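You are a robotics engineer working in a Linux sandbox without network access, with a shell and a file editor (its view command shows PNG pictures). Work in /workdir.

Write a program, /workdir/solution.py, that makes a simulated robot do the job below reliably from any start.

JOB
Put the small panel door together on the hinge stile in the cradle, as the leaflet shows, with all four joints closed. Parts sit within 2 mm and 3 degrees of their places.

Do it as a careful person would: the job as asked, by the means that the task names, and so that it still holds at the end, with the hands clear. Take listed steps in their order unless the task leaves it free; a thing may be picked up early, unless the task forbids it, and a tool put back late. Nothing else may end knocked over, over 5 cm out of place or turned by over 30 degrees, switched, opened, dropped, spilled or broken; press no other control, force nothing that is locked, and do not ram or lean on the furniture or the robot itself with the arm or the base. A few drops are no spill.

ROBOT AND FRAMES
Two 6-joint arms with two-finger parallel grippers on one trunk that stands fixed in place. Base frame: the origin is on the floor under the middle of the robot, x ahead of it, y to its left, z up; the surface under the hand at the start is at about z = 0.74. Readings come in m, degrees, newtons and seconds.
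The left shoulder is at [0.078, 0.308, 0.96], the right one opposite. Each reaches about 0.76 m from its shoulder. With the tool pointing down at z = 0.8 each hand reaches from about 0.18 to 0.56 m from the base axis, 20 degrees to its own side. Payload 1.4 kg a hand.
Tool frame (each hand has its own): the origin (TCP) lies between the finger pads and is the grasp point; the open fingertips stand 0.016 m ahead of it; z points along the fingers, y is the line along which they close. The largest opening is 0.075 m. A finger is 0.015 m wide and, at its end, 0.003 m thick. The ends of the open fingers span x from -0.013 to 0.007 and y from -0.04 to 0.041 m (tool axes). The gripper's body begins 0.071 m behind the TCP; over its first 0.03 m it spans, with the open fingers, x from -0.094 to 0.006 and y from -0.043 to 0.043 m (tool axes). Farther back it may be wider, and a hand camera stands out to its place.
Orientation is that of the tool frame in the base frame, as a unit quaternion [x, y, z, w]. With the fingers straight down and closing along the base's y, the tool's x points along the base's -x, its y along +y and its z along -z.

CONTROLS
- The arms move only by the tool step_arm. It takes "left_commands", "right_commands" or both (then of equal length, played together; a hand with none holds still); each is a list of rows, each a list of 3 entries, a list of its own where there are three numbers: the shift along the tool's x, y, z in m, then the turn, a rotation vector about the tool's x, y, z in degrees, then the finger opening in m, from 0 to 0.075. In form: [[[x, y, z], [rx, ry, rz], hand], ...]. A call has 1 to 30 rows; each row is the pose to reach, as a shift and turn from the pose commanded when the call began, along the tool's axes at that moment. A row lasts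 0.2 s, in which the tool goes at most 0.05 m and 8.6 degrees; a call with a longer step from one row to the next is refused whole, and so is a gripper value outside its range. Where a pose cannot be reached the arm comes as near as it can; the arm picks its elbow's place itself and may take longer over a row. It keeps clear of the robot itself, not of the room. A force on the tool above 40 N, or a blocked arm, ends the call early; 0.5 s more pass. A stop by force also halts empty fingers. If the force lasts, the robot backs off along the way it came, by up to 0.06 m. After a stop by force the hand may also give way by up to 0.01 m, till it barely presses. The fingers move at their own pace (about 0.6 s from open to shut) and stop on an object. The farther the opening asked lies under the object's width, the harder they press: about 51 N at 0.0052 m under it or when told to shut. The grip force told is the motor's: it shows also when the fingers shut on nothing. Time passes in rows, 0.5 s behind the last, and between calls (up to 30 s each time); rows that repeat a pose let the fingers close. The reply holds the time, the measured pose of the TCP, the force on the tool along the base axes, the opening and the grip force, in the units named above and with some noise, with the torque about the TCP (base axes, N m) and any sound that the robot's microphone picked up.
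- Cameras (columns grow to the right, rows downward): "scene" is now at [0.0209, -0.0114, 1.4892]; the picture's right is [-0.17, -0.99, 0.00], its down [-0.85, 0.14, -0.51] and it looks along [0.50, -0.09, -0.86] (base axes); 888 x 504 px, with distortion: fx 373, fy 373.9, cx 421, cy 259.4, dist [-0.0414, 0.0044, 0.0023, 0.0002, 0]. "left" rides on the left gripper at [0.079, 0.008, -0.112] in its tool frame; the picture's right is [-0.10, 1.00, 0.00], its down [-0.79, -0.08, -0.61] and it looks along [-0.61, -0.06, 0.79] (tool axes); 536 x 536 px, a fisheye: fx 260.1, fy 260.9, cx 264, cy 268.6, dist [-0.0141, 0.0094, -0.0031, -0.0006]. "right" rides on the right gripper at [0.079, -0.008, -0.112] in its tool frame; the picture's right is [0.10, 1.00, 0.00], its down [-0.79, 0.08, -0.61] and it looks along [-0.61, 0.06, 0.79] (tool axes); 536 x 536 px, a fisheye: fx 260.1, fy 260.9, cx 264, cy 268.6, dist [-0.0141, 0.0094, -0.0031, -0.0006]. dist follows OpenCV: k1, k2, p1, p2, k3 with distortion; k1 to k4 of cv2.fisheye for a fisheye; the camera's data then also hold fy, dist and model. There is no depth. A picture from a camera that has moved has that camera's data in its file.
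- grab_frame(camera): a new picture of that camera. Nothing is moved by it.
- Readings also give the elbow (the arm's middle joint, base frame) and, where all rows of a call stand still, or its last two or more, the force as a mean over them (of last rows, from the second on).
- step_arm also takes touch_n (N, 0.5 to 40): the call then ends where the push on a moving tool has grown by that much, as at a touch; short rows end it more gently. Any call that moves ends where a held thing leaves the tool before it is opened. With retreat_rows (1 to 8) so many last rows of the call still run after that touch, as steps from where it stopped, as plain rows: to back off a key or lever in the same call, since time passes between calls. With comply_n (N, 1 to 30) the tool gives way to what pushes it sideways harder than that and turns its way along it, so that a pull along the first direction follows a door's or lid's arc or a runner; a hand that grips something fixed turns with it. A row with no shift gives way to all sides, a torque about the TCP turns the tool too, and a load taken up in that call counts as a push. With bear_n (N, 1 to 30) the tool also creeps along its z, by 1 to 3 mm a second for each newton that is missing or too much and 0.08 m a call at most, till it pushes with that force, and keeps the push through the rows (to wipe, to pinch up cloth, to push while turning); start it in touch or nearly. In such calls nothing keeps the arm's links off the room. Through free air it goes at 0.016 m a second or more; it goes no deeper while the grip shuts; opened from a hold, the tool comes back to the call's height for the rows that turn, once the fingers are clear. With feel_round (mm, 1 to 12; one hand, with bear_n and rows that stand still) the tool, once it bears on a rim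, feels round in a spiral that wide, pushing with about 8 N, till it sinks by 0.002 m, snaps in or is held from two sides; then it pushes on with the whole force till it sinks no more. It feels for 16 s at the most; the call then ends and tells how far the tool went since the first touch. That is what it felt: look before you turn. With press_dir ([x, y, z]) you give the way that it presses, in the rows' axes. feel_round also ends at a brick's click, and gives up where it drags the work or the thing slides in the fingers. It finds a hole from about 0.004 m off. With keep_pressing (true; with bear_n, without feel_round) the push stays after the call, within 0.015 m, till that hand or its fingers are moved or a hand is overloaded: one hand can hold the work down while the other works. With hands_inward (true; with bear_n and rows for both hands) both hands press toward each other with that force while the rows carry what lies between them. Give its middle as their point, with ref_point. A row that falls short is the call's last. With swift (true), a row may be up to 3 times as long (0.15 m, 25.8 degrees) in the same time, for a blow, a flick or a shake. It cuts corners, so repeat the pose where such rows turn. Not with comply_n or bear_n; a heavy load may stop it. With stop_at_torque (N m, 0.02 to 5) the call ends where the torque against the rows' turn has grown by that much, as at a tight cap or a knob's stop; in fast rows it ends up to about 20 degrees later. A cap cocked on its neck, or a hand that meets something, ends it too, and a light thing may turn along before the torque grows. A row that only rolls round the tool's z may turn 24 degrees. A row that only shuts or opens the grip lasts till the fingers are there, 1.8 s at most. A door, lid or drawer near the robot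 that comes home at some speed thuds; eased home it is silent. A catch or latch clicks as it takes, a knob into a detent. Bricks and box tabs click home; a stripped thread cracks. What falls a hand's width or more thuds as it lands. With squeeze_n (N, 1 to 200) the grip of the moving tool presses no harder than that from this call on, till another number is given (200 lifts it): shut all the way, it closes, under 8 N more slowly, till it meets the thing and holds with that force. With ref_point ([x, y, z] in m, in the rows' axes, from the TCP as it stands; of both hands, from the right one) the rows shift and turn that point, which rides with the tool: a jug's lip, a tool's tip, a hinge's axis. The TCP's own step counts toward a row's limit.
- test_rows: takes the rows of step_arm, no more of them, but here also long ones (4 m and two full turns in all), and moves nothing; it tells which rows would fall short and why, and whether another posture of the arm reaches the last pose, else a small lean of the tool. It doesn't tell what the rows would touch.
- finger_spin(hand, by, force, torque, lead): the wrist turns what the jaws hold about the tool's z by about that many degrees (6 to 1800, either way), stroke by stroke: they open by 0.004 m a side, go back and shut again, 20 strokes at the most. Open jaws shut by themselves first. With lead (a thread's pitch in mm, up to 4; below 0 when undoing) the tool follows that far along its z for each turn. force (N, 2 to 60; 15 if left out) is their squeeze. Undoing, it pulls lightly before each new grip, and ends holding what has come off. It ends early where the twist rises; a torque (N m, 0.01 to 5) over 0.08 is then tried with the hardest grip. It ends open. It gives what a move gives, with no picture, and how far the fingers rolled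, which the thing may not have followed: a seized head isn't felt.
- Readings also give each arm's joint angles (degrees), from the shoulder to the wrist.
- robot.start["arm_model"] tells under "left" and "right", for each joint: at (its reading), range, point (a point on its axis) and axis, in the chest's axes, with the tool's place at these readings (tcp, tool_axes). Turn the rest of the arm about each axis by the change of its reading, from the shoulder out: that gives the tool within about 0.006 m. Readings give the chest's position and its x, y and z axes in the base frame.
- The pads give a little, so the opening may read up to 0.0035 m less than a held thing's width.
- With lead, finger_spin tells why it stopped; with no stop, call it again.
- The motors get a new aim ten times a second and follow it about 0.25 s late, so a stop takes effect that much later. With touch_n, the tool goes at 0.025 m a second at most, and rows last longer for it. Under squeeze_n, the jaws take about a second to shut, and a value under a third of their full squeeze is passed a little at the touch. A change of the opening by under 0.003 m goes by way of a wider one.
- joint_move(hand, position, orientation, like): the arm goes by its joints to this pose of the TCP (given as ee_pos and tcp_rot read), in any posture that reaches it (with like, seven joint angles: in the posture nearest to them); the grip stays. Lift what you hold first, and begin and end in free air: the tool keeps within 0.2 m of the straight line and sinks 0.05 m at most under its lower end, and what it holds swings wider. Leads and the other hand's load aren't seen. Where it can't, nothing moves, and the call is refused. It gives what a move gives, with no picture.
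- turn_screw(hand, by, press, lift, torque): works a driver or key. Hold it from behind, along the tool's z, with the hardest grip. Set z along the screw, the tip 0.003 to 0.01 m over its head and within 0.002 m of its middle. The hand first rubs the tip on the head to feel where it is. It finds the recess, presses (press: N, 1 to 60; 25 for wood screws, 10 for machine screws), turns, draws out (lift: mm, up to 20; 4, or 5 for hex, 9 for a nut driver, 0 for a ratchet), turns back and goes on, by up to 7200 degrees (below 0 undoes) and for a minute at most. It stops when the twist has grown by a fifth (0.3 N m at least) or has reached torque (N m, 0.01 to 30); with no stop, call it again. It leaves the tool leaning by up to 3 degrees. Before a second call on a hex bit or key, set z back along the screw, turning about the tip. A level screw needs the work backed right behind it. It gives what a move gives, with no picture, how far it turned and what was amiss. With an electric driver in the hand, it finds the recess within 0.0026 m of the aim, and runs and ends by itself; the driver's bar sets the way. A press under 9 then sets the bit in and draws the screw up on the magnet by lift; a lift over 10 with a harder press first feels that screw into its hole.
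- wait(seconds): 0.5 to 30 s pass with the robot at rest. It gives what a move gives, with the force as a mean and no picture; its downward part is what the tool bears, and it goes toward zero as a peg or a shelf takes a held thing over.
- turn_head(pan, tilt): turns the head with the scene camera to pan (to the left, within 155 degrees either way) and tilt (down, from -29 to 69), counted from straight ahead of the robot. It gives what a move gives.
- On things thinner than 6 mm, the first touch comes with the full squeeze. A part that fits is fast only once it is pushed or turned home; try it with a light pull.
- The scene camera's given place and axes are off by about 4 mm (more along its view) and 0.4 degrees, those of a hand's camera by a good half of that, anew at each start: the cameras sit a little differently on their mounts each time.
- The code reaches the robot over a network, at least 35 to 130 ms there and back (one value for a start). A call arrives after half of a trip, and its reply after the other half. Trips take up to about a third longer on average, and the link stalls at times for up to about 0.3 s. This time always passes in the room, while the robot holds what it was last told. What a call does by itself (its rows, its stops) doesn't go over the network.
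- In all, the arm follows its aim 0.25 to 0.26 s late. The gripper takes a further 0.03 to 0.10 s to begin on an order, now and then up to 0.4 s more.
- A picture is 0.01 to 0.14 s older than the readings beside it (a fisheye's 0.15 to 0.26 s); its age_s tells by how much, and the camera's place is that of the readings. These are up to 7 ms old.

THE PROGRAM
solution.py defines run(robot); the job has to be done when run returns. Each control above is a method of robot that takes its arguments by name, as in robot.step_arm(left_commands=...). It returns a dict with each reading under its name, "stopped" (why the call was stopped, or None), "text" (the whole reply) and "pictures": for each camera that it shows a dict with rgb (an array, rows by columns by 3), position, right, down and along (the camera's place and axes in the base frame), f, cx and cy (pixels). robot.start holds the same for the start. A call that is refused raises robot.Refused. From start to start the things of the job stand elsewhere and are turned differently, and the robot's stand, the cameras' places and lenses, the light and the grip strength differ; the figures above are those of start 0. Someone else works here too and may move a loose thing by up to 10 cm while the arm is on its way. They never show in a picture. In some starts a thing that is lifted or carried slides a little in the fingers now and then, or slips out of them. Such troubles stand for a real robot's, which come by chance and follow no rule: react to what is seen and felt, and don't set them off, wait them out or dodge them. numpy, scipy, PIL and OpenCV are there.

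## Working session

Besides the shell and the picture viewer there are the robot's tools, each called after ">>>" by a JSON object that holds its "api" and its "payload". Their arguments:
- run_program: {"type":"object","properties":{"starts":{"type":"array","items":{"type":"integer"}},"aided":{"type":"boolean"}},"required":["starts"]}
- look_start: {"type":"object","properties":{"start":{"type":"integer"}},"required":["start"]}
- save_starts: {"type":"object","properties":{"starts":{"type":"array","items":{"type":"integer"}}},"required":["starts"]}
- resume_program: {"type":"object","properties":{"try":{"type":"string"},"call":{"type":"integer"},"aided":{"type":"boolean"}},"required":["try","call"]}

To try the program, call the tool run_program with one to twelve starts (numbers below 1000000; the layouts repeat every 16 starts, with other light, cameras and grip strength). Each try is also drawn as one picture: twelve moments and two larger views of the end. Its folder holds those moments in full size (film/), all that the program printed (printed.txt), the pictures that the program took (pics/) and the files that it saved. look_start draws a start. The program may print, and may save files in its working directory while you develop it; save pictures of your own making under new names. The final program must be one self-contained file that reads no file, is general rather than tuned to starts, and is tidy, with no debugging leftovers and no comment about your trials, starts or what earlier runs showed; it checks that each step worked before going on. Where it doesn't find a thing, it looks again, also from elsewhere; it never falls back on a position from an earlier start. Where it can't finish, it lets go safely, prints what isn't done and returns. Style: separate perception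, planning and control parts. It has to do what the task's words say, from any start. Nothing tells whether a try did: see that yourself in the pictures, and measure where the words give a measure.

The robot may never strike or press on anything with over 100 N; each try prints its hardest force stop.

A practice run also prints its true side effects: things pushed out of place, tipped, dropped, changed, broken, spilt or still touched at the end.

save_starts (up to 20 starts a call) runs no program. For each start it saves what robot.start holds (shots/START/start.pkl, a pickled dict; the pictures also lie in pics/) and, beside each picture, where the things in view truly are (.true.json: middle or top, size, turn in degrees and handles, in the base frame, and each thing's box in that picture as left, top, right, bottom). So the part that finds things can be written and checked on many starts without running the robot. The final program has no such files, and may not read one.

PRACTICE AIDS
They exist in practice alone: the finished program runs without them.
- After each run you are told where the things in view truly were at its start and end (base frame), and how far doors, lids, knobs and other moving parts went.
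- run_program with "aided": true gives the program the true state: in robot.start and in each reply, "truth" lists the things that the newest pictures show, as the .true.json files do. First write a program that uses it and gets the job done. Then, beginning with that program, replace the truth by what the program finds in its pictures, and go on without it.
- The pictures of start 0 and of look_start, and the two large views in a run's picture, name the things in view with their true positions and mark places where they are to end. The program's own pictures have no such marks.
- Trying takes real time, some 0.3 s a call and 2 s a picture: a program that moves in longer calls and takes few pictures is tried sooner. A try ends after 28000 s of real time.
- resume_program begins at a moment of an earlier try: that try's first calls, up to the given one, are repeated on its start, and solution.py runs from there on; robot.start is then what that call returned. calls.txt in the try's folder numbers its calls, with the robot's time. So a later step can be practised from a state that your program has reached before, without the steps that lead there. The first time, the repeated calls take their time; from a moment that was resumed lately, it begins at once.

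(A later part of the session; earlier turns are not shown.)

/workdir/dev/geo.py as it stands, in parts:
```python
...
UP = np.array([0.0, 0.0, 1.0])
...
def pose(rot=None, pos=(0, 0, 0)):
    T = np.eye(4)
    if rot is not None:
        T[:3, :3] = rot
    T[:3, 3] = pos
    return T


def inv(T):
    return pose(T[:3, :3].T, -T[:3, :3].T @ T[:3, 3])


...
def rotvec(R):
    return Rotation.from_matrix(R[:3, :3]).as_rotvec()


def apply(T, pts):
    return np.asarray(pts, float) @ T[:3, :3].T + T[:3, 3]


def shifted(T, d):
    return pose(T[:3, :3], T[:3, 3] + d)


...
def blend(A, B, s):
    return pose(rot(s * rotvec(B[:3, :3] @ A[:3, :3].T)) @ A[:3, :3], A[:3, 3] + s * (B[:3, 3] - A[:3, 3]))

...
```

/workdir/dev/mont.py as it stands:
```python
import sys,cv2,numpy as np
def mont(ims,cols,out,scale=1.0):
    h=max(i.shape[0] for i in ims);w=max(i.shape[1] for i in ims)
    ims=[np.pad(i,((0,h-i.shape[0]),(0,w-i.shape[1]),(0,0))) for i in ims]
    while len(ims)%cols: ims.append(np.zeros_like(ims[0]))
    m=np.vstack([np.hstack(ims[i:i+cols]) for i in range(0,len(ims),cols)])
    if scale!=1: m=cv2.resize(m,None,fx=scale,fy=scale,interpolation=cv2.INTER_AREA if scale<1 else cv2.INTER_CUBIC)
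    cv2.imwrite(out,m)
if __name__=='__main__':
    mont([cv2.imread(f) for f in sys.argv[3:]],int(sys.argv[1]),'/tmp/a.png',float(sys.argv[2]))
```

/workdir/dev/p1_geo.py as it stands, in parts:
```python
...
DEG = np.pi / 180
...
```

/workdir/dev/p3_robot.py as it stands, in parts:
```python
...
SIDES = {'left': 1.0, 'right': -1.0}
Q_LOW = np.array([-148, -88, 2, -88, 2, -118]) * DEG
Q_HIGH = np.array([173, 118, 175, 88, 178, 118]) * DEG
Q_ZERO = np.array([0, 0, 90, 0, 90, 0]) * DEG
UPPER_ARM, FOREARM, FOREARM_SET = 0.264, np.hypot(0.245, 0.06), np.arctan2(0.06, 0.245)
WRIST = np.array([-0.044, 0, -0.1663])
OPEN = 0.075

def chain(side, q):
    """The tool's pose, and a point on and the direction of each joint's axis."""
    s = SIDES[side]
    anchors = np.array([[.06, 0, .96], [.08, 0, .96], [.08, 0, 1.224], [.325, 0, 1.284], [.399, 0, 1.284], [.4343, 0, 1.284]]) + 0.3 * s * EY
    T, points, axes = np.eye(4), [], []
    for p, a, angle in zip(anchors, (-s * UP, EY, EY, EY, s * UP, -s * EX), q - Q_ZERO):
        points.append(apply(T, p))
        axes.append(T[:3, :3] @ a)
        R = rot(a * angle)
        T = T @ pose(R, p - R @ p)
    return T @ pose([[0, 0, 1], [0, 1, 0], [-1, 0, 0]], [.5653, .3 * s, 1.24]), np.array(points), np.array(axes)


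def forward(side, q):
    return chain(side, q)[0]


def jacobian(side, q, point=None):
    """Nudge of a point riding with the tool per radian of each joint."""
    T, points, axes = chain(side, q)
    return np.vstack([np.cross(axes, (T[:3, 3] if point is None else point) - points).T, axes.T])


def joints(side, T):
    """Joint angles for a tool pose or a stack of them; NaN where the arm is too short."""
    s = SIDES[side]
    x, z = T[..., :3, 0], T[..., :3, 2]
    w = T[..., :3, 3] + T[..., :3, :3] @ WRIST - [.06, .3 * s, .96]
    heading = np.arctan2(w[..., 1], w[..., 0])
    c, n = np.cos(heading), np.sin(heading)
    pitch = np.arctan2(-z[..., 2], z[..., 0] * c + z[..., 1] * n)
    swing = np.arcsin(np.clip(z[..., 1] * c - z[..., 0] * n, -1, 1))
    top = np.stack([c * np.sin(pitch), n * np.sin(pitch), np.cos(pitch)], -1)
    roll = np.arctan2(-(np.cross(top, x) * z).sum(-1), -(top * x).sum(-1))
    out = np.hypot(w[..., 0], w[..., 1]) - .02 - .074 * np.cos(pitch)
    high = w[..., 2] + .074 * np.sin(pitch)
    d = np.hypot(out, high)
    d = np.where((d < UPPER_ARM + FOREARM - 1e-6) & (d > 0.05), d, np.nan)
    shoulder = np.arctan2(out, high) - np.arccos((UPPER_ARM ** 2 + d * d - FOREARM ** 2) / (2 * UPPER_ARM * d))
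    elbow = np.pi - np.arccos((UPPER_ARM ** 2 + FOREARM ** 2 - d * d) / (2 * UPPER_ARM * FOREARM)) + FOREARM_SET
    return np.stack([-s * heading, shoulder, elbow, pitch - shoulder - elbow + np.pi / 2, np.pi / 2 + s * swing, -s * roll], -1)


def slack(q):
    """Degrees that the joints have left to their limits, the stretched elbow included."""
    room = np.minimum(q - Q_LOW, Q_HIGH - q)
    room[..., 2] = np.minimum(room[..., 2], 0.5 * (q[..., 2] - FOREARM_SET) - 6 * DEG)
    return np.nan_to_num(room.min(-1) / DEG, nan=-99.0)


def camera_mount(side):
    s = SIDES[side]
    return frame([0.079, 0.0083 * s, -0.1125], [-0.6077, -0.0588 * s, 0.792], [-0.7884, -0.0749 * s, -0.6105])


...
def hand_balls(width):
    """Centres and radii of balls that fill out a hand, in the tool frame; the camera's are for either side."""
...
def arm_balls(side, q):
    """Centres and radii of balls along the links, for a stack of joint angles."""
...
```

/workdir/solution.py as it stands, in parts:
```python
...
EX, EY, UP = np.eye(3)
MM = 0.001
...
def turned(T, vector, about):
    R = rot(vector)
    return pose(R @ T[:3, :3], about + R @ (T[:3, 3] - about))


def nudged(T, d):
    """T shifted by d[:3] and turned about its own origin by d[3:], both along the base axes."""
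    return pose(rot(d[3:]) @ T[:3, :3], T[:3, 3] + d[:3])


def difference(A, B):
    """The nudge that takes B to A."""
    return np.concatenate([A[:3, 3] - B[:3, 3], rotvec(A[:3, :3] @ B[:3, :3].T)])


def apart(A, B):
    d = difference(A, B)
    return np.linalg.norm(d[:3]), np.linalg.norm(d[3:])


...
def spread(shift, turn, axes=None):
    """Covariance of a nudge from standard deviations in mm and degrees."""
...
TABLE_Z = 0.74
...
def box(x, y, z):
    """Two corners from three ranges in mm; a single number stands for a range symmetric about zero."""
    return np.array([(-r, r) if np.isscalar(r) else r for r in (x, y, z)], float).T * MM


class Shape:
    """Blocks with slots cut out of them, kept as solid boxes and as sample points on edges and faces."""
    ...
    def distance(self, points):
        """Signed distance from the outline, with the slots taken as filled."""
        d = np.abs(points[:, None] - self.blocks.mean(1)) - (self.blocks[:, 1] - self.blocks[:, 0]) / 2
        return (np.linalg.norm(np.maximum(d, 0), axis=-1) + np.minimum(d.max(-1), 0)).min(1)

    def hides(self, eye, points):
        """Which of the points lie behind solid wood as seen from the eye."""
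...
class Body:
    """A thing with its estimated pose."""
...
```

>>> {"api": "run_program", "payload": {"starts": [5], "aided": true}}

```text
start 5: the program ran to its end; ended at 237 s after 148 calls; force stops 0; side effects: none; picture: runs/005_start5/film.png
truly, at the start (base frame, m): door rail middle [0.48, 0.299, 0.749], turned 85.0 degrees; door rail middle [0.34, 0.187, 0.749], turned 172.0 degrees; plywood panel middle [0.584, -0.18, 0.81], turned -10.0 degrees; plain stile middle [0.571, -0.259, 0.78], turned -10.0 degrees; hinge stile middle [0.5, 0.09, 0.774], turned -90.0 degrees; panel rest middle [0.578, -0.22, 0.755], turned -10.0 degrees; rail rest middle [0.49, 0.38, 0.755], turned -90.0 degrees
truly, at the end (base frame, m): door rail middle [0.48, 0.299, 0.749], turned 85.0 degrees; door rail middle [0.34, 0.187, 0.749], turned 172.0 degrees; plywood panel middle [0.584, -0.18, 0.81], turned -10.0 degrees; plain stile middle [0.571, -0.259, 0.78], turned -10.0 degrees; hinge stile middle [0.5, 0.09, 0.774], turned -90.0 degrees; panel rest middle [0.578, -0.22, 0.755], turned -10.0 degrees; rail rest middle [0.49, 0.38, 0.755], turned -90.0 degrees; leaflet middle [0.785, 0.148, 0.873], turned -78.0 degrees
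right 1.3 None [ 0.05 -0.52 -0.24  0.03  0.28  0.02]
[0.5, 0.7, 0.7, 0.7, 0.7, 0.9] 8 mean [-0.01  0.06  0.02  0.03  0.05  0.02] sd [0.03 0.29 0.22 0.21 0.1  0.13]
[0.8, 1.1, 1.1, 1.1, 1.1, 1.4] 12 mean [-0.02  0.1   0.    0.1   0.   -0.08] sd [0.03 0.11 0.09 0.1  0.08 0.11]
[0.8, 1.1, 1.1, 1.1, 1.1, 1.4] -8 mean [0.06 0.02 0.08 0.08 0.11 0.1 ] sd [0.03 0.08 0.12 0.16 0.08 0.12]
[0, 0, 0, 0, 0, 0] 1 mean [ 0.04  0.45 -0.07  0.09  0.09  0.07] sd [0.17 0.52 0.4  0.12 0.31 0.14]
left 119.9 None [ 0.33 -0.44 -0.57  0.37 -0.15  0.35]
[0.5, 0.7, 0.7, 0.7, 0.7, 0.9] 8 mean [ 0.05  0.09  0.11 -0.02  0.01 -0.02] sd [0.1  0.23 0.14 0.15 0.08 0.1 ]
[0.8, 1.1, 1.1, 1.1, 1.1, 1.4] 12 mean [0.05 0.11 0.11 0.01 0.05 0.03] sd [0.05 0.12 0.08 0.18 0.08 0.1 ]
[0.8, 1.1, 1.1, 1.1, 1.1, 1.4] -8 mean [ 0.04  0.05  0.09 -0.09  0.03 -0.03] sd [0.08 0.1  0.2  0.29 0.18 0.12]
[0, 0, 0, 0, 0, 0] 1 mean [-0.16 -0.2   0.15  0.14 -0.02  0.1 ] sd [0.2  0.48 0.4  0.4  0.35 0.24]
```

```bash
cd /workdir/dev && python3 - <<'E'
from dv import *
L=pickle.load(open('../runs/005_start5/log.pkl','rb'))
for off in (0,73):
    q0=L[off][1][0]
    for side,qs,q,F,t in L[off:off+41:2]: print(side[0],'%.1f'%((qs[0]-q0)[1]/DEG),(q-qs[0])/DEG,F,t)
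E
```

```text
r 0.0 [ 0.08 -0.55 -0.18 -0.12  0.27  0.09] [0.8, -0.2, 0.5] 2.5
r 0.4 [-0.13 -0.37 -0.1   0.45 -0.15 -0.42] [-1.1, -0.2, -0.6] 4.1
r 0.8 [-0.19 -0.39  0.08  0.2  -0.3  -0.28] [0.1, -0.9, 0.4] 5.8
r 1.2 [-0.24 -0.66  0.37 -0.16 -0.35 -0.27] [-1.0, -0.3, -0.3] 7.3
r 1.6 [-0.15 -0.59  0.4   0.06 -0.05 -0.19] [-1.8, -0.1, 0.0] 8.9
r 2.0 [-0.1  -0.51  0.35 -0.04 -0.17 -0.06] [-1.2, 0.1, -0.5] 10.4
r 1.6 [-0.04 -0.07 -0.29  0.25  0.18  0.02] [1.8, 0.2, -0.3] 12.2
r 1.2 [ 0.07  0.29 -0.39  0.14  0.25  0.21] [0.7, 0.2, 0.3] 13.7
r 0.8 [ 0.11  0.7  -0.52  0.33  0.33  0.15] [1.7, -0.6, -0.1] 15.2
r 0.4 [ 0.2   0.95 -0.6   0.39  0.46  0.07] [0.5, 0.4, -0.8] 16.8
r 0.0 [ 0.26  0.96 -0.71  0.52  0.62  0.06] [0.7, 0.9, 0.3] 18.4
r -0.4 [ 0.08  1.11 -0.77  0.6   0.32  0.27] [0.9, 0.0, 0.1] 19.9
r -0.8 [ 0.07  0.68 -0.   -0.12  0.23  0.13] [1.3, 0.3, 0.7] 21.6
r -1.2 [ 0.25  0.82 -0.36  0.35  0.44  0.22] [1.7, 0.0, 0.3] 23.1
r -1.6 [ 0.27  0.68 -0.06 -0.07  0.62  0.36] [0.6, 0.1, -0.6] 24.6
r -2.0 [ 0.34  0.7  -0.28  0.15  0.73  0.3 ] [1.1, 0.6, 0.2] 26.2
r -1.6 [ 0.05  0.34  0.23 -0.17  0.17 -0.1 ] [0.2, 0.2, -0.9] 27.8
r -1.2 [ 0.04 -0.02  0.4  -0.13 -0.03 -0.16] [-0.2, 0.3, -1.1] 29.4
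r -0.8 [-0.17 -0.47  0.46 -0.09 -0.42 -0.28] [-0.3, -0.2, -0.6] 31.0
r -0.4 [-0.22 -0.81  0.75 -0.42 -0.32 -0.23] [-0.9, -0.3, -0.1] 32.5
r 0.0 [-0.25 -0.48  0.23  0.09 -0.33 -0.27] [-1.4, -0.8, -0.3] 34.1
l 0.0 [ 0.1  -0.54 -0.09  0.05 -0.33  0.19] [-0.6, 0.4, 0.0] 121.0
l 0.4 [ 0.01 -0.52  0.21 -0.09 -0.22  0.19] [-0.9, -0.7, 0.6] 122.6
l 0.8 [-0.07 -0.51  0.51 -0.31 -0.28  0.03] [-0.6, 0.7, -0.4] 124.2
l 1.2 [-0.23 -0.4   0.37 -0.18 -0.4  -0.2 ] [-0.2, 0.4, 0.0] 125.7
l 1.6 [-0.29 -0.36  0.12 -0.09 -0.46 -0.26] [-0.9, -0.1, 0.4] 127.3
l 2.0 [-0.46 -0.68  0.48 -0.41 -0.85 -0.57] [-0.9, -0.8, 0.0] 128.8
l 1.6 [-0.25 -0.3   0.09  0.   -0.46 -0.2 ] [0.5, -0.4, 0.4] 130.4
l 1.2 [ 0.01  0.09 -0.33  0.38  0.12  0.26] [0.2, -0.6, -1.2] 131.9
l 0.8 [ 0.12  0.53 -0.75  0.81  0.33  0.37] [-0.2, 0.2, -1.3] 133.5
l 0.4 [ 0.16  0.84 -0.58  0.44  0.26  0.45] [0.4, -0.5, -0.6] 135.0
l 0.0 [ 0.25  0.83 -0.66  0.73  0.44  0.25] [0.2, -0.1, -1.4] 136.6
l -0.4 [ 0.27  0.76 -0.35  0.47  0.44  0.4 ] [0.0, -0.8, -0.3] 138.2
l -0.8 [ 0.3   0.83 -0.42  0.34  0.39  0.31] [1.0, -0.5, -0.5] 139.7
l -1.2 [ 0.27  0.75 -0.65  0.66  0.29  0.33] [1.8, -1.1, 0.4] 141.3
l -1.6 [ 0.31  0.89 -0.72  0.68  0.22  0.43] [0.0, -0.2, 1.1] 142.9
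l -2.0 [ 0.3   0.8  -0.44  0.42  0.33  0.25] [1.0, -1.4, -0.3] 144.6
l -1.6 [ 0.05  0.44 -0.03 -0.02 -0.07 -0.15] [-0.2, 0.3, 0.0] 146.1
l -1.2 [-0.02  0.06  0.21  0.18 -0.22 -0.3 ] [-0.2, -0.7, 0.2] 147.7
l -0.8 [-0.15 -0.42  0.47 -0.1  -0.54 -0.39] [-1.0, 0.5, 0.0] 149.2
l -0.4 [-0.07 -0.68  0.75 -0.39 -0.01 -0.3 ] [-1.3, 0.5, -0.4] 150.8
l 0.0 [-0.28 -0.53  0.7  -0.42 -0.56 -0.31] [-0.4, 1.1, 0.1] 152.3
```

```bash
cd /workdir/dev
cat > p5_calib.py <<'E'
# ======================================================================================================
# Perception: where the hands truly are
# ======================================================================================================

class Calibration:
    """Kalman estimate of how an arm differs from its readings: its base, its joints' zeros and sag, its camera's seat."""

    SIGMA = np.concatenate([np.full(3, 9 * MM), np.full(2, 0.9 * DEG), np.array([1, 1.2, 1.2, 2.5, 2.2, 2.2]) * DEG,
                            np.array([.5, .5, .5, .5, .4, .4]) * DEG, np.full(3, 1.6 * MM), np.full(3, 0.25 * DEG)])
    PLAY = np.array([0.3, 0.15, 0.15, 0.3, 0.35, 0.35]) * DEG

    def __init__(self, side):
        self.side, self.P, self.postures = side, np.diag(self.SIGMA ** 2), []
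        self._set(np.zeros(len(self.SIGMA)))

    def _set(self, x):
        self.x = x
        foot = np.array([.06, .3 * SIDES[self.side], .9])
        self.base = shifted(turned(np.eye(4), [x[3], x[4], 0], foot), x[:3])
        self.mount = nudged(camera_mount(self.side), x[17:23])

    def bend(self, q):
        """True joint angles less those read."""
        pitch, swing = q[..., 1:4].sum(-1), q[..., 4] - np.pi / 2
        reach = np.sin(pitch) * (1 + np.cos(swing)) / 2
        load = np.stack([np.sin(q[..., 1]), np.sin(q[..., 1] + q[..., 2] - FOREARM_SET), reach, np.tanh(6 * reach),
                         np.tanh(4 * np.sin(swing) * np.cos(pitch)), np.tanh(4 * np.sin(pitch) * np.sin(q[..., 5]))], -1)
        return self.x[5:11] + (load * self.x[11:17]) @ np.eye(6)[[1, 2, 3, 3, 4, 5]]

    def tool(self, q):
        return self.base @ forward(self.side, q + self.bend(q))

    def camera(self, q):
        return self.tool(q) @ self.mount

    def joints(self, T):
        """Readings at which the tool truly has the pose, or each of a stack of poses."""
        q = joints(self.side, inv(self.base) @ T)
        return q - self.bend(q - self.bend(q))

    def _sensitivity(self, q):
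        x, here, columns = self.x, self.camera(q), []
        for step in np.eye(len(x)) * 1e-5:
            self._set(x + step)
            columns.append(difference(self.camera(q), here) / 1e-5)
        self._set(x)
        return np.array(columns).T

    def doubt(self, q):
        """Covariance of the camera's predicted pose."""
        H, J = self._sensitivity(q), jacobian(self.side, q, self.camera(q)[:3, 3])
        return H @ self.P @ H.T + (J * self.PLAY ** 2) @ J.T + spread(1.0, 0.12)

    def learn(self, q, T, cov):
        """Takes in a camera pose that was fitted with doubt(q) as its prior, once for each posture."""
        if any(np.abs(q - seen).max() < 8 * DEG for seen in self.postures):
            return
        self.postures.append(q)
        prior = self.doubt(q)
        gain = self.P @ self._sensitivity(q).T @ np.linalg.inv(prior)
        self._set(self.x + gain @ difference(T, self.camera(q)))
        self.P = self.P - gain @ (prior - cov) @ gain.T


E
python3 - <<'E'
import re
s=open('p3_robot.py').read()
old=s[s.index("def forward(side, q):"):s.index("def jacobian")]
new='''def forward(side, q):
    """The tool's pose for joint angles or a stack of them."""
    s, q = SIDES[side], np.asarray(q)
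    c, n, zero = np.cos(q[..., 0:1]), -s * np.sin(q[..., 0:1]), 0 * q[..., 0:1]
    out, across = np.concatenate([c, n, zero], -1), np.concatenate([-n, c, zero], -1)

    def toward(angle):
        return out * np.sin(angle) + UP * np.cos(angle)

    pitch, swing, roll = q[..., 1:4].sum(-1, keepdims=True), s * (q[..., 4:5] - np.pi / 2), -s * q[..., 5:6]
    z = toward(pitch) * np.cos(swing) + across * np.sin(swing)
    under = toward(pitch + np.pi / 2)
    x = under * np.cos(roll) + np.cross(z, under) * np.sin(roll)
    wrist = ([.06, .3 * s, .96] + .02 * out + UPPER_ARM * toward(q[..., 1:2])
             + FOREARM * toward(q[..., 1:2] + q[..., 2:3] - FOREARM_SET) + .074 * toward(pitch))
    T = np.zeros(q.shape[:-1] + (4, 4))
    T[..., :3, :] = np.stack([x, np.cross(z, x), z, wrist - WRIST[0] * x - WRIST[2] * z], -1)
    T[..., 3, 3] = 1
    return T


'''
s=s.replace(old,new)
old=s[s.index("def chain(side, q):"):s.index("def forward(side, q):")]
s=s.replace(old,'')
old=s[s.index("def jacobian"):s.index("def joints")]
new='''def jacobian(side, q, point=None):
    """Nudge of a point riding with the tool, the TCP by default, per radian of each joint."""
    T, *moved = forward(side, q + np.vstack([np.zeros(6), 1e-6 * np.eye(6)]))
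    rider = np.eye(4) if point is None else inv(T) @ pose(None, point)
    return np.array([difference(M @ rider, T @ rider) for M in moved]).T / 1e-6


'''
s=s.replace(old,new).replace("Q_ZERO = np.array([0, 0, 90, 0, 90, 0]) * DEG\n","STIFFNESS = np.array([80, 80, 80, 10, 10, 10.0])\n")
open('p3_robot.py','w').write(s)
E
cat > p7_plan.py <<'E'
# ======================================================================================================
# Planning: clearance and paths
# ======================================================================================================

class Trouble(Exception):
    """A step could not be planned or did not work."""


def place(T, points):
    """Points of a frame for each of a stack of poses."""
    return points @ np.swapaxes(T[:, :3, :3], 1, 2) + T[:, None, :3, 3]


def part_balls(shape):
    """Balls along the rim of each of a part's flat blocks."""
    centres, radii = [], []
    for lo, hi in shape.blocks:
        r = (hi[1] - lo[1]) / 2
        xs, zs = (np.linspace(lo[k] + r, hi[k] - r, 2 + int((hi[k] - lo[k] - 2 * r) / (18 * MM))) for k in (0, 2))
        rim = [(x, 0, z) for x, z in itertools.product(xs, zs) if x in xs[[0, -1]] or z in zs[[0, -1]]]
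        centres += rim
        radii += [r] * len(rim)
    return np.array(centres), np.array(radii)


def gaps(centres, radii, other_centres, other_radii):
    """Least gap between each of a stack of ball sets and one other set."""
    squared = (centres ** 2).sum(-1)[..., None] + (other_centres ** 2).sum(-1) - 2 * centres @ other_centres.T
    return (np.sqrt(np.maximum(squared, 0)) - radii[:, None] - other_radii).min((-1, -2))


class Space:
    """The room that one arm has, with a given finger opening and load, among bodies and the other arm."""

    TRUNK = (Body('post', Shape([box(45, 45, (0, 1600))]), np.eye(4)), Body('deck', Shape([box((-200, 130), 420, (800, 900))]), np.eye(4)))

    def __init__(self, calibration, bodies, width, load=None, other=None):
        self.calibration, self.bodies, self.other = calibration, list(bodies), other
        self.centres, self.radii = hand_balls(width)
        if load is not None:
            centres, radii = part_balls(load.shape)
            self.centres, self.radii = np.vstack([self.centres, apply(load.T, centres)]), np.concatenate([self.radii, radii])

    def balls(self, q):
        calibration = self.calibration
        links, radii = arm_balls(calibration.side, q + calibration.bend(q))
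        centres = np.concatenate([place(calibration.tool(q), self.centres), apply(calibration.base, links)], 1)
        return centres, np.concatenate([self.radii, radii])

    def clearance(self, q):
        """Least gap to anything for each of a stack of postures."""
        if len(q) > 400:
            return np.concatenate([self.clearance(q[i:i + 400]) for i in range(0, len(q), 400)])
        centres, radii = self.balls(q)
        gap = (centres[..., 2] - TABLE_Z - radii).min(1)
        own = len(self.radii)
        gap = np.minimum(gap, (np.linalg.norm(centres[:, :own] - centres[:, own, None], axis=-1) - radii[:own] - radii[own]).min(1))
        for body in self.bodies + list(self.TRUNK):
            count = own if body in self.TRUNK else len(radii)
            local = apply(inv(body.T), centres[:, :count].reshape(-1, 3))
            gap = np.minimum(gap, (body.shape.distance(local).reshape(len(q), count) - radii[:count]).min(1))
        return gap if self.other is None else np.minimum(gap, gaps(centres, radii, *self.other) - 5 * MM)

    def rate(self, poses):
        """Joint angles, joint slack in degrees and clearance for each of a stack of tool poses."""
        q = self.calibration.joints(poses)
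        room, gap = slack(q), np.full(len(q), -1.0)
        if (room > 0).any():
            gap[room > 0] = self.clearance(q[room > 0])
        return q, room, gap

    def path(self, start, goal, margin):
        """Postures to pass on a clear way; close to its ends the way may be as tight as they are."""
        ends = np.array([start, goal])
        tight, spots = self.clearance(ends) - 2 * MM, self.calibration.tool(ends)
        weights = np.array([1, 1, 0.7, 0.5, 0.4, 0.25])

        def clear(a, b):
            q = np.linspace(a, b, 2 + int(np.abs((b - a) * weights).sum() / (2.5 * DEG)))
            tools = self.calibration.tool(q)
            away = np.linalg.norm(tools[:, None, :3] - spots[:, :3], axis=-2) @ [0.05, 0.05, 0.05, 1]
            return (self.clearance(q) >= np.minimum(margin, (tight + 0.25 * away).min(1))).all()

        if clear(start, goal):
            return [goal]
        random, trees = np.random.default_rng(1), [[(start, None)], [(goal, None)]]
        for attempt in range(1500):
            grown, met = trees[attempt % 2], trees[1 - attempt % 2]
            if attempt % 6 < 4:
                T = self.calibration.tool(grown[random.integers(len(grown))][0])
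                aim = self.calibration.joints(nudged(T, random.normal([-.04, 0, .07, 0, 0, 0], [.06, .06, .06, .25, .25, .25])))
            else:
                aim = random.uniform(np.array([-60, -30, 50, -70, 20, -110]) * DEG, np.array([70, 50, 160, 80, 160, 110]) * DEG)
            if slack(aim) < 3:
                continue
            near = min(grown, key=lambda node: np.linalg.norm((node[0] - aim) * weights))
            aim = near[0] + (aim - near[0]) * min(1, 30 * DEG / np.linalg.norm((aim - near[0]) * weights))
            if not clear(near[0], aim):
                continue
            grown.append((aim, near))
            far = min(met, key=lambda node: np.linalg.norm((node[0] - aim) * weights))
            if clear(aim, far[0]):
                way = self._trace(grown[-1])[::-1] + self._trace(far)
                return self._shorten(way[::-1] if attempt % 2 else way, clear)
        raise Trouble(f'no clear way for the {self.calibration.side} arm')

    @staticmethod
    def _trace(node):
        way = []
        while node is not None:
            way.append(node[0])
            node = node[1]
        return way

    @staticmethod
    def _shorten(way, clear):
        kept, i = [], 0
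        while i < len(way) - 1:
            i = next(j for j in range(len(way) - 1, i, -1) if j == i + 1 or clear(way[i], way[j]))
            kept.append(way[i])
        return kept


def viewpoint(space, current, targets, hiders, merit, margin, distance=(0.13, 0.3)):
    """A posture from which the hand's camera sees the target points; merit rates a stack of camera positions."""
    calibration, random = space.calibration, np.random.default_rng(2)
    count, middle = 6000, targets.mean(0)
    sight = random.normal(size=(count, 3))
    sight[:, 2] = -np.abs(sight[:, 2]) + 0.1
    sight /= np.linalg.norm(sight, axis=1, keepdims=True)
    eyes = middle - sight * random.uniform(distance[0], distance[1] + 0.15, (count, 1))
    down = np.cross(sight, np.cross(UP + 0.8 * EX + 0.7 * random.normal(size=(count, 3)), sight))
    down /= np.linalg.norm(down, axis=1, keepdims=True)
    askew = Rotation.from_rotvec(random.uniform([-0.65, -0.35, 0], [-0.25, 0.35, 0], (count, 3))).as_matrix()
    cameras = np.tile(np.eye(4), (count, 1, 1))
    cameras[:, :3, :3], cameras[:, :3, 3] = np.stack([np.cross(down, sight), down, sight], -1) @ askew, eyes
    q, room, gap = space.rate(cameras @ inv(calibration.mount))
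    local = (targets - eyes[:, None]) @ cameras[:, :3, :3]
    local /= np.linalg.norm(local, axis=-1, keepdims=True)
    framed = (local[..., 2] > np.cos(53 * DEG)) & (local[..., 1] < -0.14 + 0.35 * np.maximum(np.abs(local[..., 0]) - 0.35, 0))
    score = (merit(eyes) + 4 * framed.mean(1) + 0.03 * np.minimum(room, 15) - 0.25 * np.abs(q - current).sum(1) / np.pi
             - 8 * np.maximum(np.linalg.norm(eyes - middle, axis=1) - distance[1], 0))
    order = [i for i in np.argsort(-np.nan_to_num(score, nan=-99)) if room[i] > 5 and gap[i] > margin][:40]
    if not order:
        raise Trouble(f'no place to look from for the {calibration.side} arm')

    def hidden(i):
        return np.any([b.shape.hides(apply(inv(b.T), eyes[i]), apply(inv(b.T), targets)) for b in hiders], 0).mean() if hiders else 0

    return q[max(order, key=lambda i: score[i] - 4 * hidden(i))]


E
cat > p8_control.py <<'E'
# ======================================================================================================
# Control: moving the arms
# ======================================================================================================

class Arm:
    """Drives one arm by its joint angles and keeps track of what it was told and what it holds."""

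    TREMOR = np.array([0.7, 1.1, -1.1, 1.0, 1.0, 1.1]) * DEG

    def __init__(self, robot, side):
        self.robot, self.side, self.calibration = robot, side, Calibration(side)
        self.grip, self.load, self.bias = OPEN, None, np.zeros(6)
        self._note(robot.start)
        self.aim = self.q

    def _note(self, reply):
        T = pose(Rotation.from_quat(reply[self.side + '_tcp_rot']).as_matrix(), reply[self.side + '_ee_pos'])
        q = joints(self.side, T)
        read = np.delete(reply[self.side + '_joint angles'], 2) * DEG
        self.q = q if np.abs(q - read).max() < 0.5 * DEG else read
        self.width, self.force = reply[self.side + '_grip_width'], np.array(reply[self.side + '_ft_force'])

    @property
    def tool(self):
        return self.calibration.tool(self.q)

    def synchronise(self):
        """Commands the present pose outright, so that later steps count from a known one."""
        self.aim = np.clip(self.q, Q_LOW + DEG, Q_HIGH - DEG)
        T = forward(self.side, self.aim)
        try:
            self._note(self.robot.joint_move(hand=self.side, position=T[:3, 3].tolist(),
                                             orientation=Rotation.from_matrix(T[:3, :3]).as_quat().tolist()))
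        except self.robot.Refused:
            pass

    def play(self, postures, pace=1.0, **options):
        """Passes through the postures, one row each unless a step is too long for that. Says why it stopped, if it did."""
        rows, last = [], self.aim
        for q in postures:
            q = np.clip(q, Q_LOW + 0.3 * DEG, Q_HIGH - 0.3 * DEG)
            q[2] = max(q[2], FOREARM_SET + 4 * DEG)
            for count in itertools.count(1):
                steps = np.linspace(last, q, count + 1)
                tools = forward(self.side, steps)
                moves = np.array([apart(a, b) for a, b in zip(tools, tools[1:])])
                if (moves.max(0) <= pace * np.array([0.04, 8 * DEG])).all() and np.abs(q - last).max() / count < 12 * DEG:
                    break
            rows += list(steps[1:])
            last = q
        for first in range(0, len(rows), 30):
            back, batch = inv(forward(self.side, self.aim)), rows[first:first + 30]
            commands = [[D[:3, 3].tolist(), (rotvec(D) / DEG).tolist(), self.grip] for D in back @ forward(self.side, batch)]
            reply = self.robot.step_arm(**{self.side + '_commands': commands}, **options)
            self._note(reply)
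            self.aim = batch[-1]
            if reply['stopped']:
                self.aim = self.q
                return reply['stopped']
        return None

    def tremble(self, q, rows=10):
        """Postures that swing ever less about q, which frees the joints of their friction."""
        return [q + self.TREMOR * (-1) ** i * (1 - 0.8 * i / rows) for i in range(rows)] + [q]

    def settle(self, goal, tolerance=0.6 * MM, tries=3):
        """Comes to rest in free air at the readings goal, making up for sag."""
        for _ in range(tries):
            stopped = self.play([goal + self.bias] + self.tremble(goal + self.bias))
            shift, turn = apart(forward(self.side, goal), forward(self.side, self.q))
            if stopped or shift + 0.08 * turn < tolerance:
                return stopped
            self.bias = np.clip(self.bias + 0.6 * (goal - self.q), -3 * DEG, 3 * DEG)
        return None

    def line(self, T, step=6 * MM):
        """Readings along the straight way from the present true pose to T."""
        start = self.tool
        shift, turn = apart(T, start)
        count = max(1, int(np.ceil(max(shift / step, turn / (step / 0.15)))))
        q = self.calibration.joints(np.array([blend(start, T, (i + 1) / count) for i in range(count)]))
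        if not (slack(q) > -4).all():
            raise Trouble(f'the {self.side} arm cannot reach')
        return list(q)

    def glide(self, T, step=10 * MM, **options):
        """Goes straight to the true pose T."""
        way = [q + self.bias for q in self.line(T, step)]
        return self.play(way + way[-1:], **options)

    def effort(self, force, point, torque=(0, 0, 0)):
        """The lead of the command over the joints at which the tool exerts a force at a point, and a torque."""
        return jacobian(self.side, self.q, point).T @ np.concatenate([force, torque]) / STIFFNESS

    def set_grip(self, opening):
        self.grip = float(np.clip(opening, 0, OPEN))
        return self.play([self.aim] * 3)


E
python3 - <<'E'
from dv import *
import geo
q=np.radians([20,30,70,10,50,40.])
for s in SIDES: print(np.abs(forward(s,q)-geo.chain(s,q)[0]).max(), joints(s,forward(s,q))/DEG)
D=pickle.load(open('/tmp/D.pkl','rb'))[:-1]
c=Calibration('right')
for q,Tr,T,C in D[::2]:
    S=c.doubt(q);d=difference(T,c.camera(q));print(d*[1e3,1e3,1e3,57,57,57],np.sqrt(np.diag(S))*[1e3,1e3,1e3,57,57,57])
    Cp=np.linalg.inv(np.linalg.inv(S)+np.linalg.inv(C));c.learn(q,nudged(c.camera(q),Cp@np.linalg.inv(C)@d),Cp)
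print(c.x/c.SIGMA)
E
```

```text
3.3306690738754696e-16 [20. 30. 70. 10. 50. 40.]
3.3306690738754696e-16 [20. 30. 70. 10. 50. 40.]
[ 5.18 -1.34  3.76 -2.67  2.3   1.32] [11.87 11.75 12.31  2.48  3.15  2.46]
[ 3.27  0.93  2.29 -0.8   0.14 -0.11] [4.41 3.93 3.6  0.71 0.73 0.67]
[-1.18  0.35 -0.15 -0.36 -0.03  0.28] [2.63 2.52 2.06 0.51 0.53 0.58]
[ 2.09  0.94 -1.78  0.57  0.59  0.39] [3.84 2.77 2.39 0.68 0.76 0.7 ]
[ 0.08 -0.56  0.1  -0.4   0.34  0.04] [2.86 2.9  2.22 0.69 0.48 0.59]
[ 0.9  -2.44  0.61  0.21  0.07  0.13] [2.46 3.65 2.49 0.6  0.74 0.55]
[-0.34 -9.17 -1.65  0.7  -0.2  -0.03] [1.97 2.93 1.96 0.46 0.49 0.51]
[ 1.32  3.57 -0.33  0.15 -0.   -0.1 ] [2.21 2.65 2.07 0.54 0.47 0.52]
[ 0.28  0.7  -0.49  0.27 -0.04 -0.27] [2.23 2.59 2.07 0.5  0.45 0.52]
[ 2.11  1.24 -0.79  0.08 -0.1   0.07] [2.42 2.16 1.67 0.44 0.45 0.52]
[-0.86  1.65 -0.38 -0.18 -0.06  0.09] [1.86 2.29 1.9  0.41 0.45 0.5 ]
[-0.86  0.85 -1.03  0.    0.05  0.03] [1.55 2.41 1.81 0.4  0.45 0.5 ]
[ 1.6   0.09 -0.26  0.   -0.59  0.42  0.6  -0.53  1.43  0.72 -0.4   0.3   0.16  0.49  0.68  0.15 -0.01  0.98  0.68 -0.04 -0.03 -0.28 -0.31]
```

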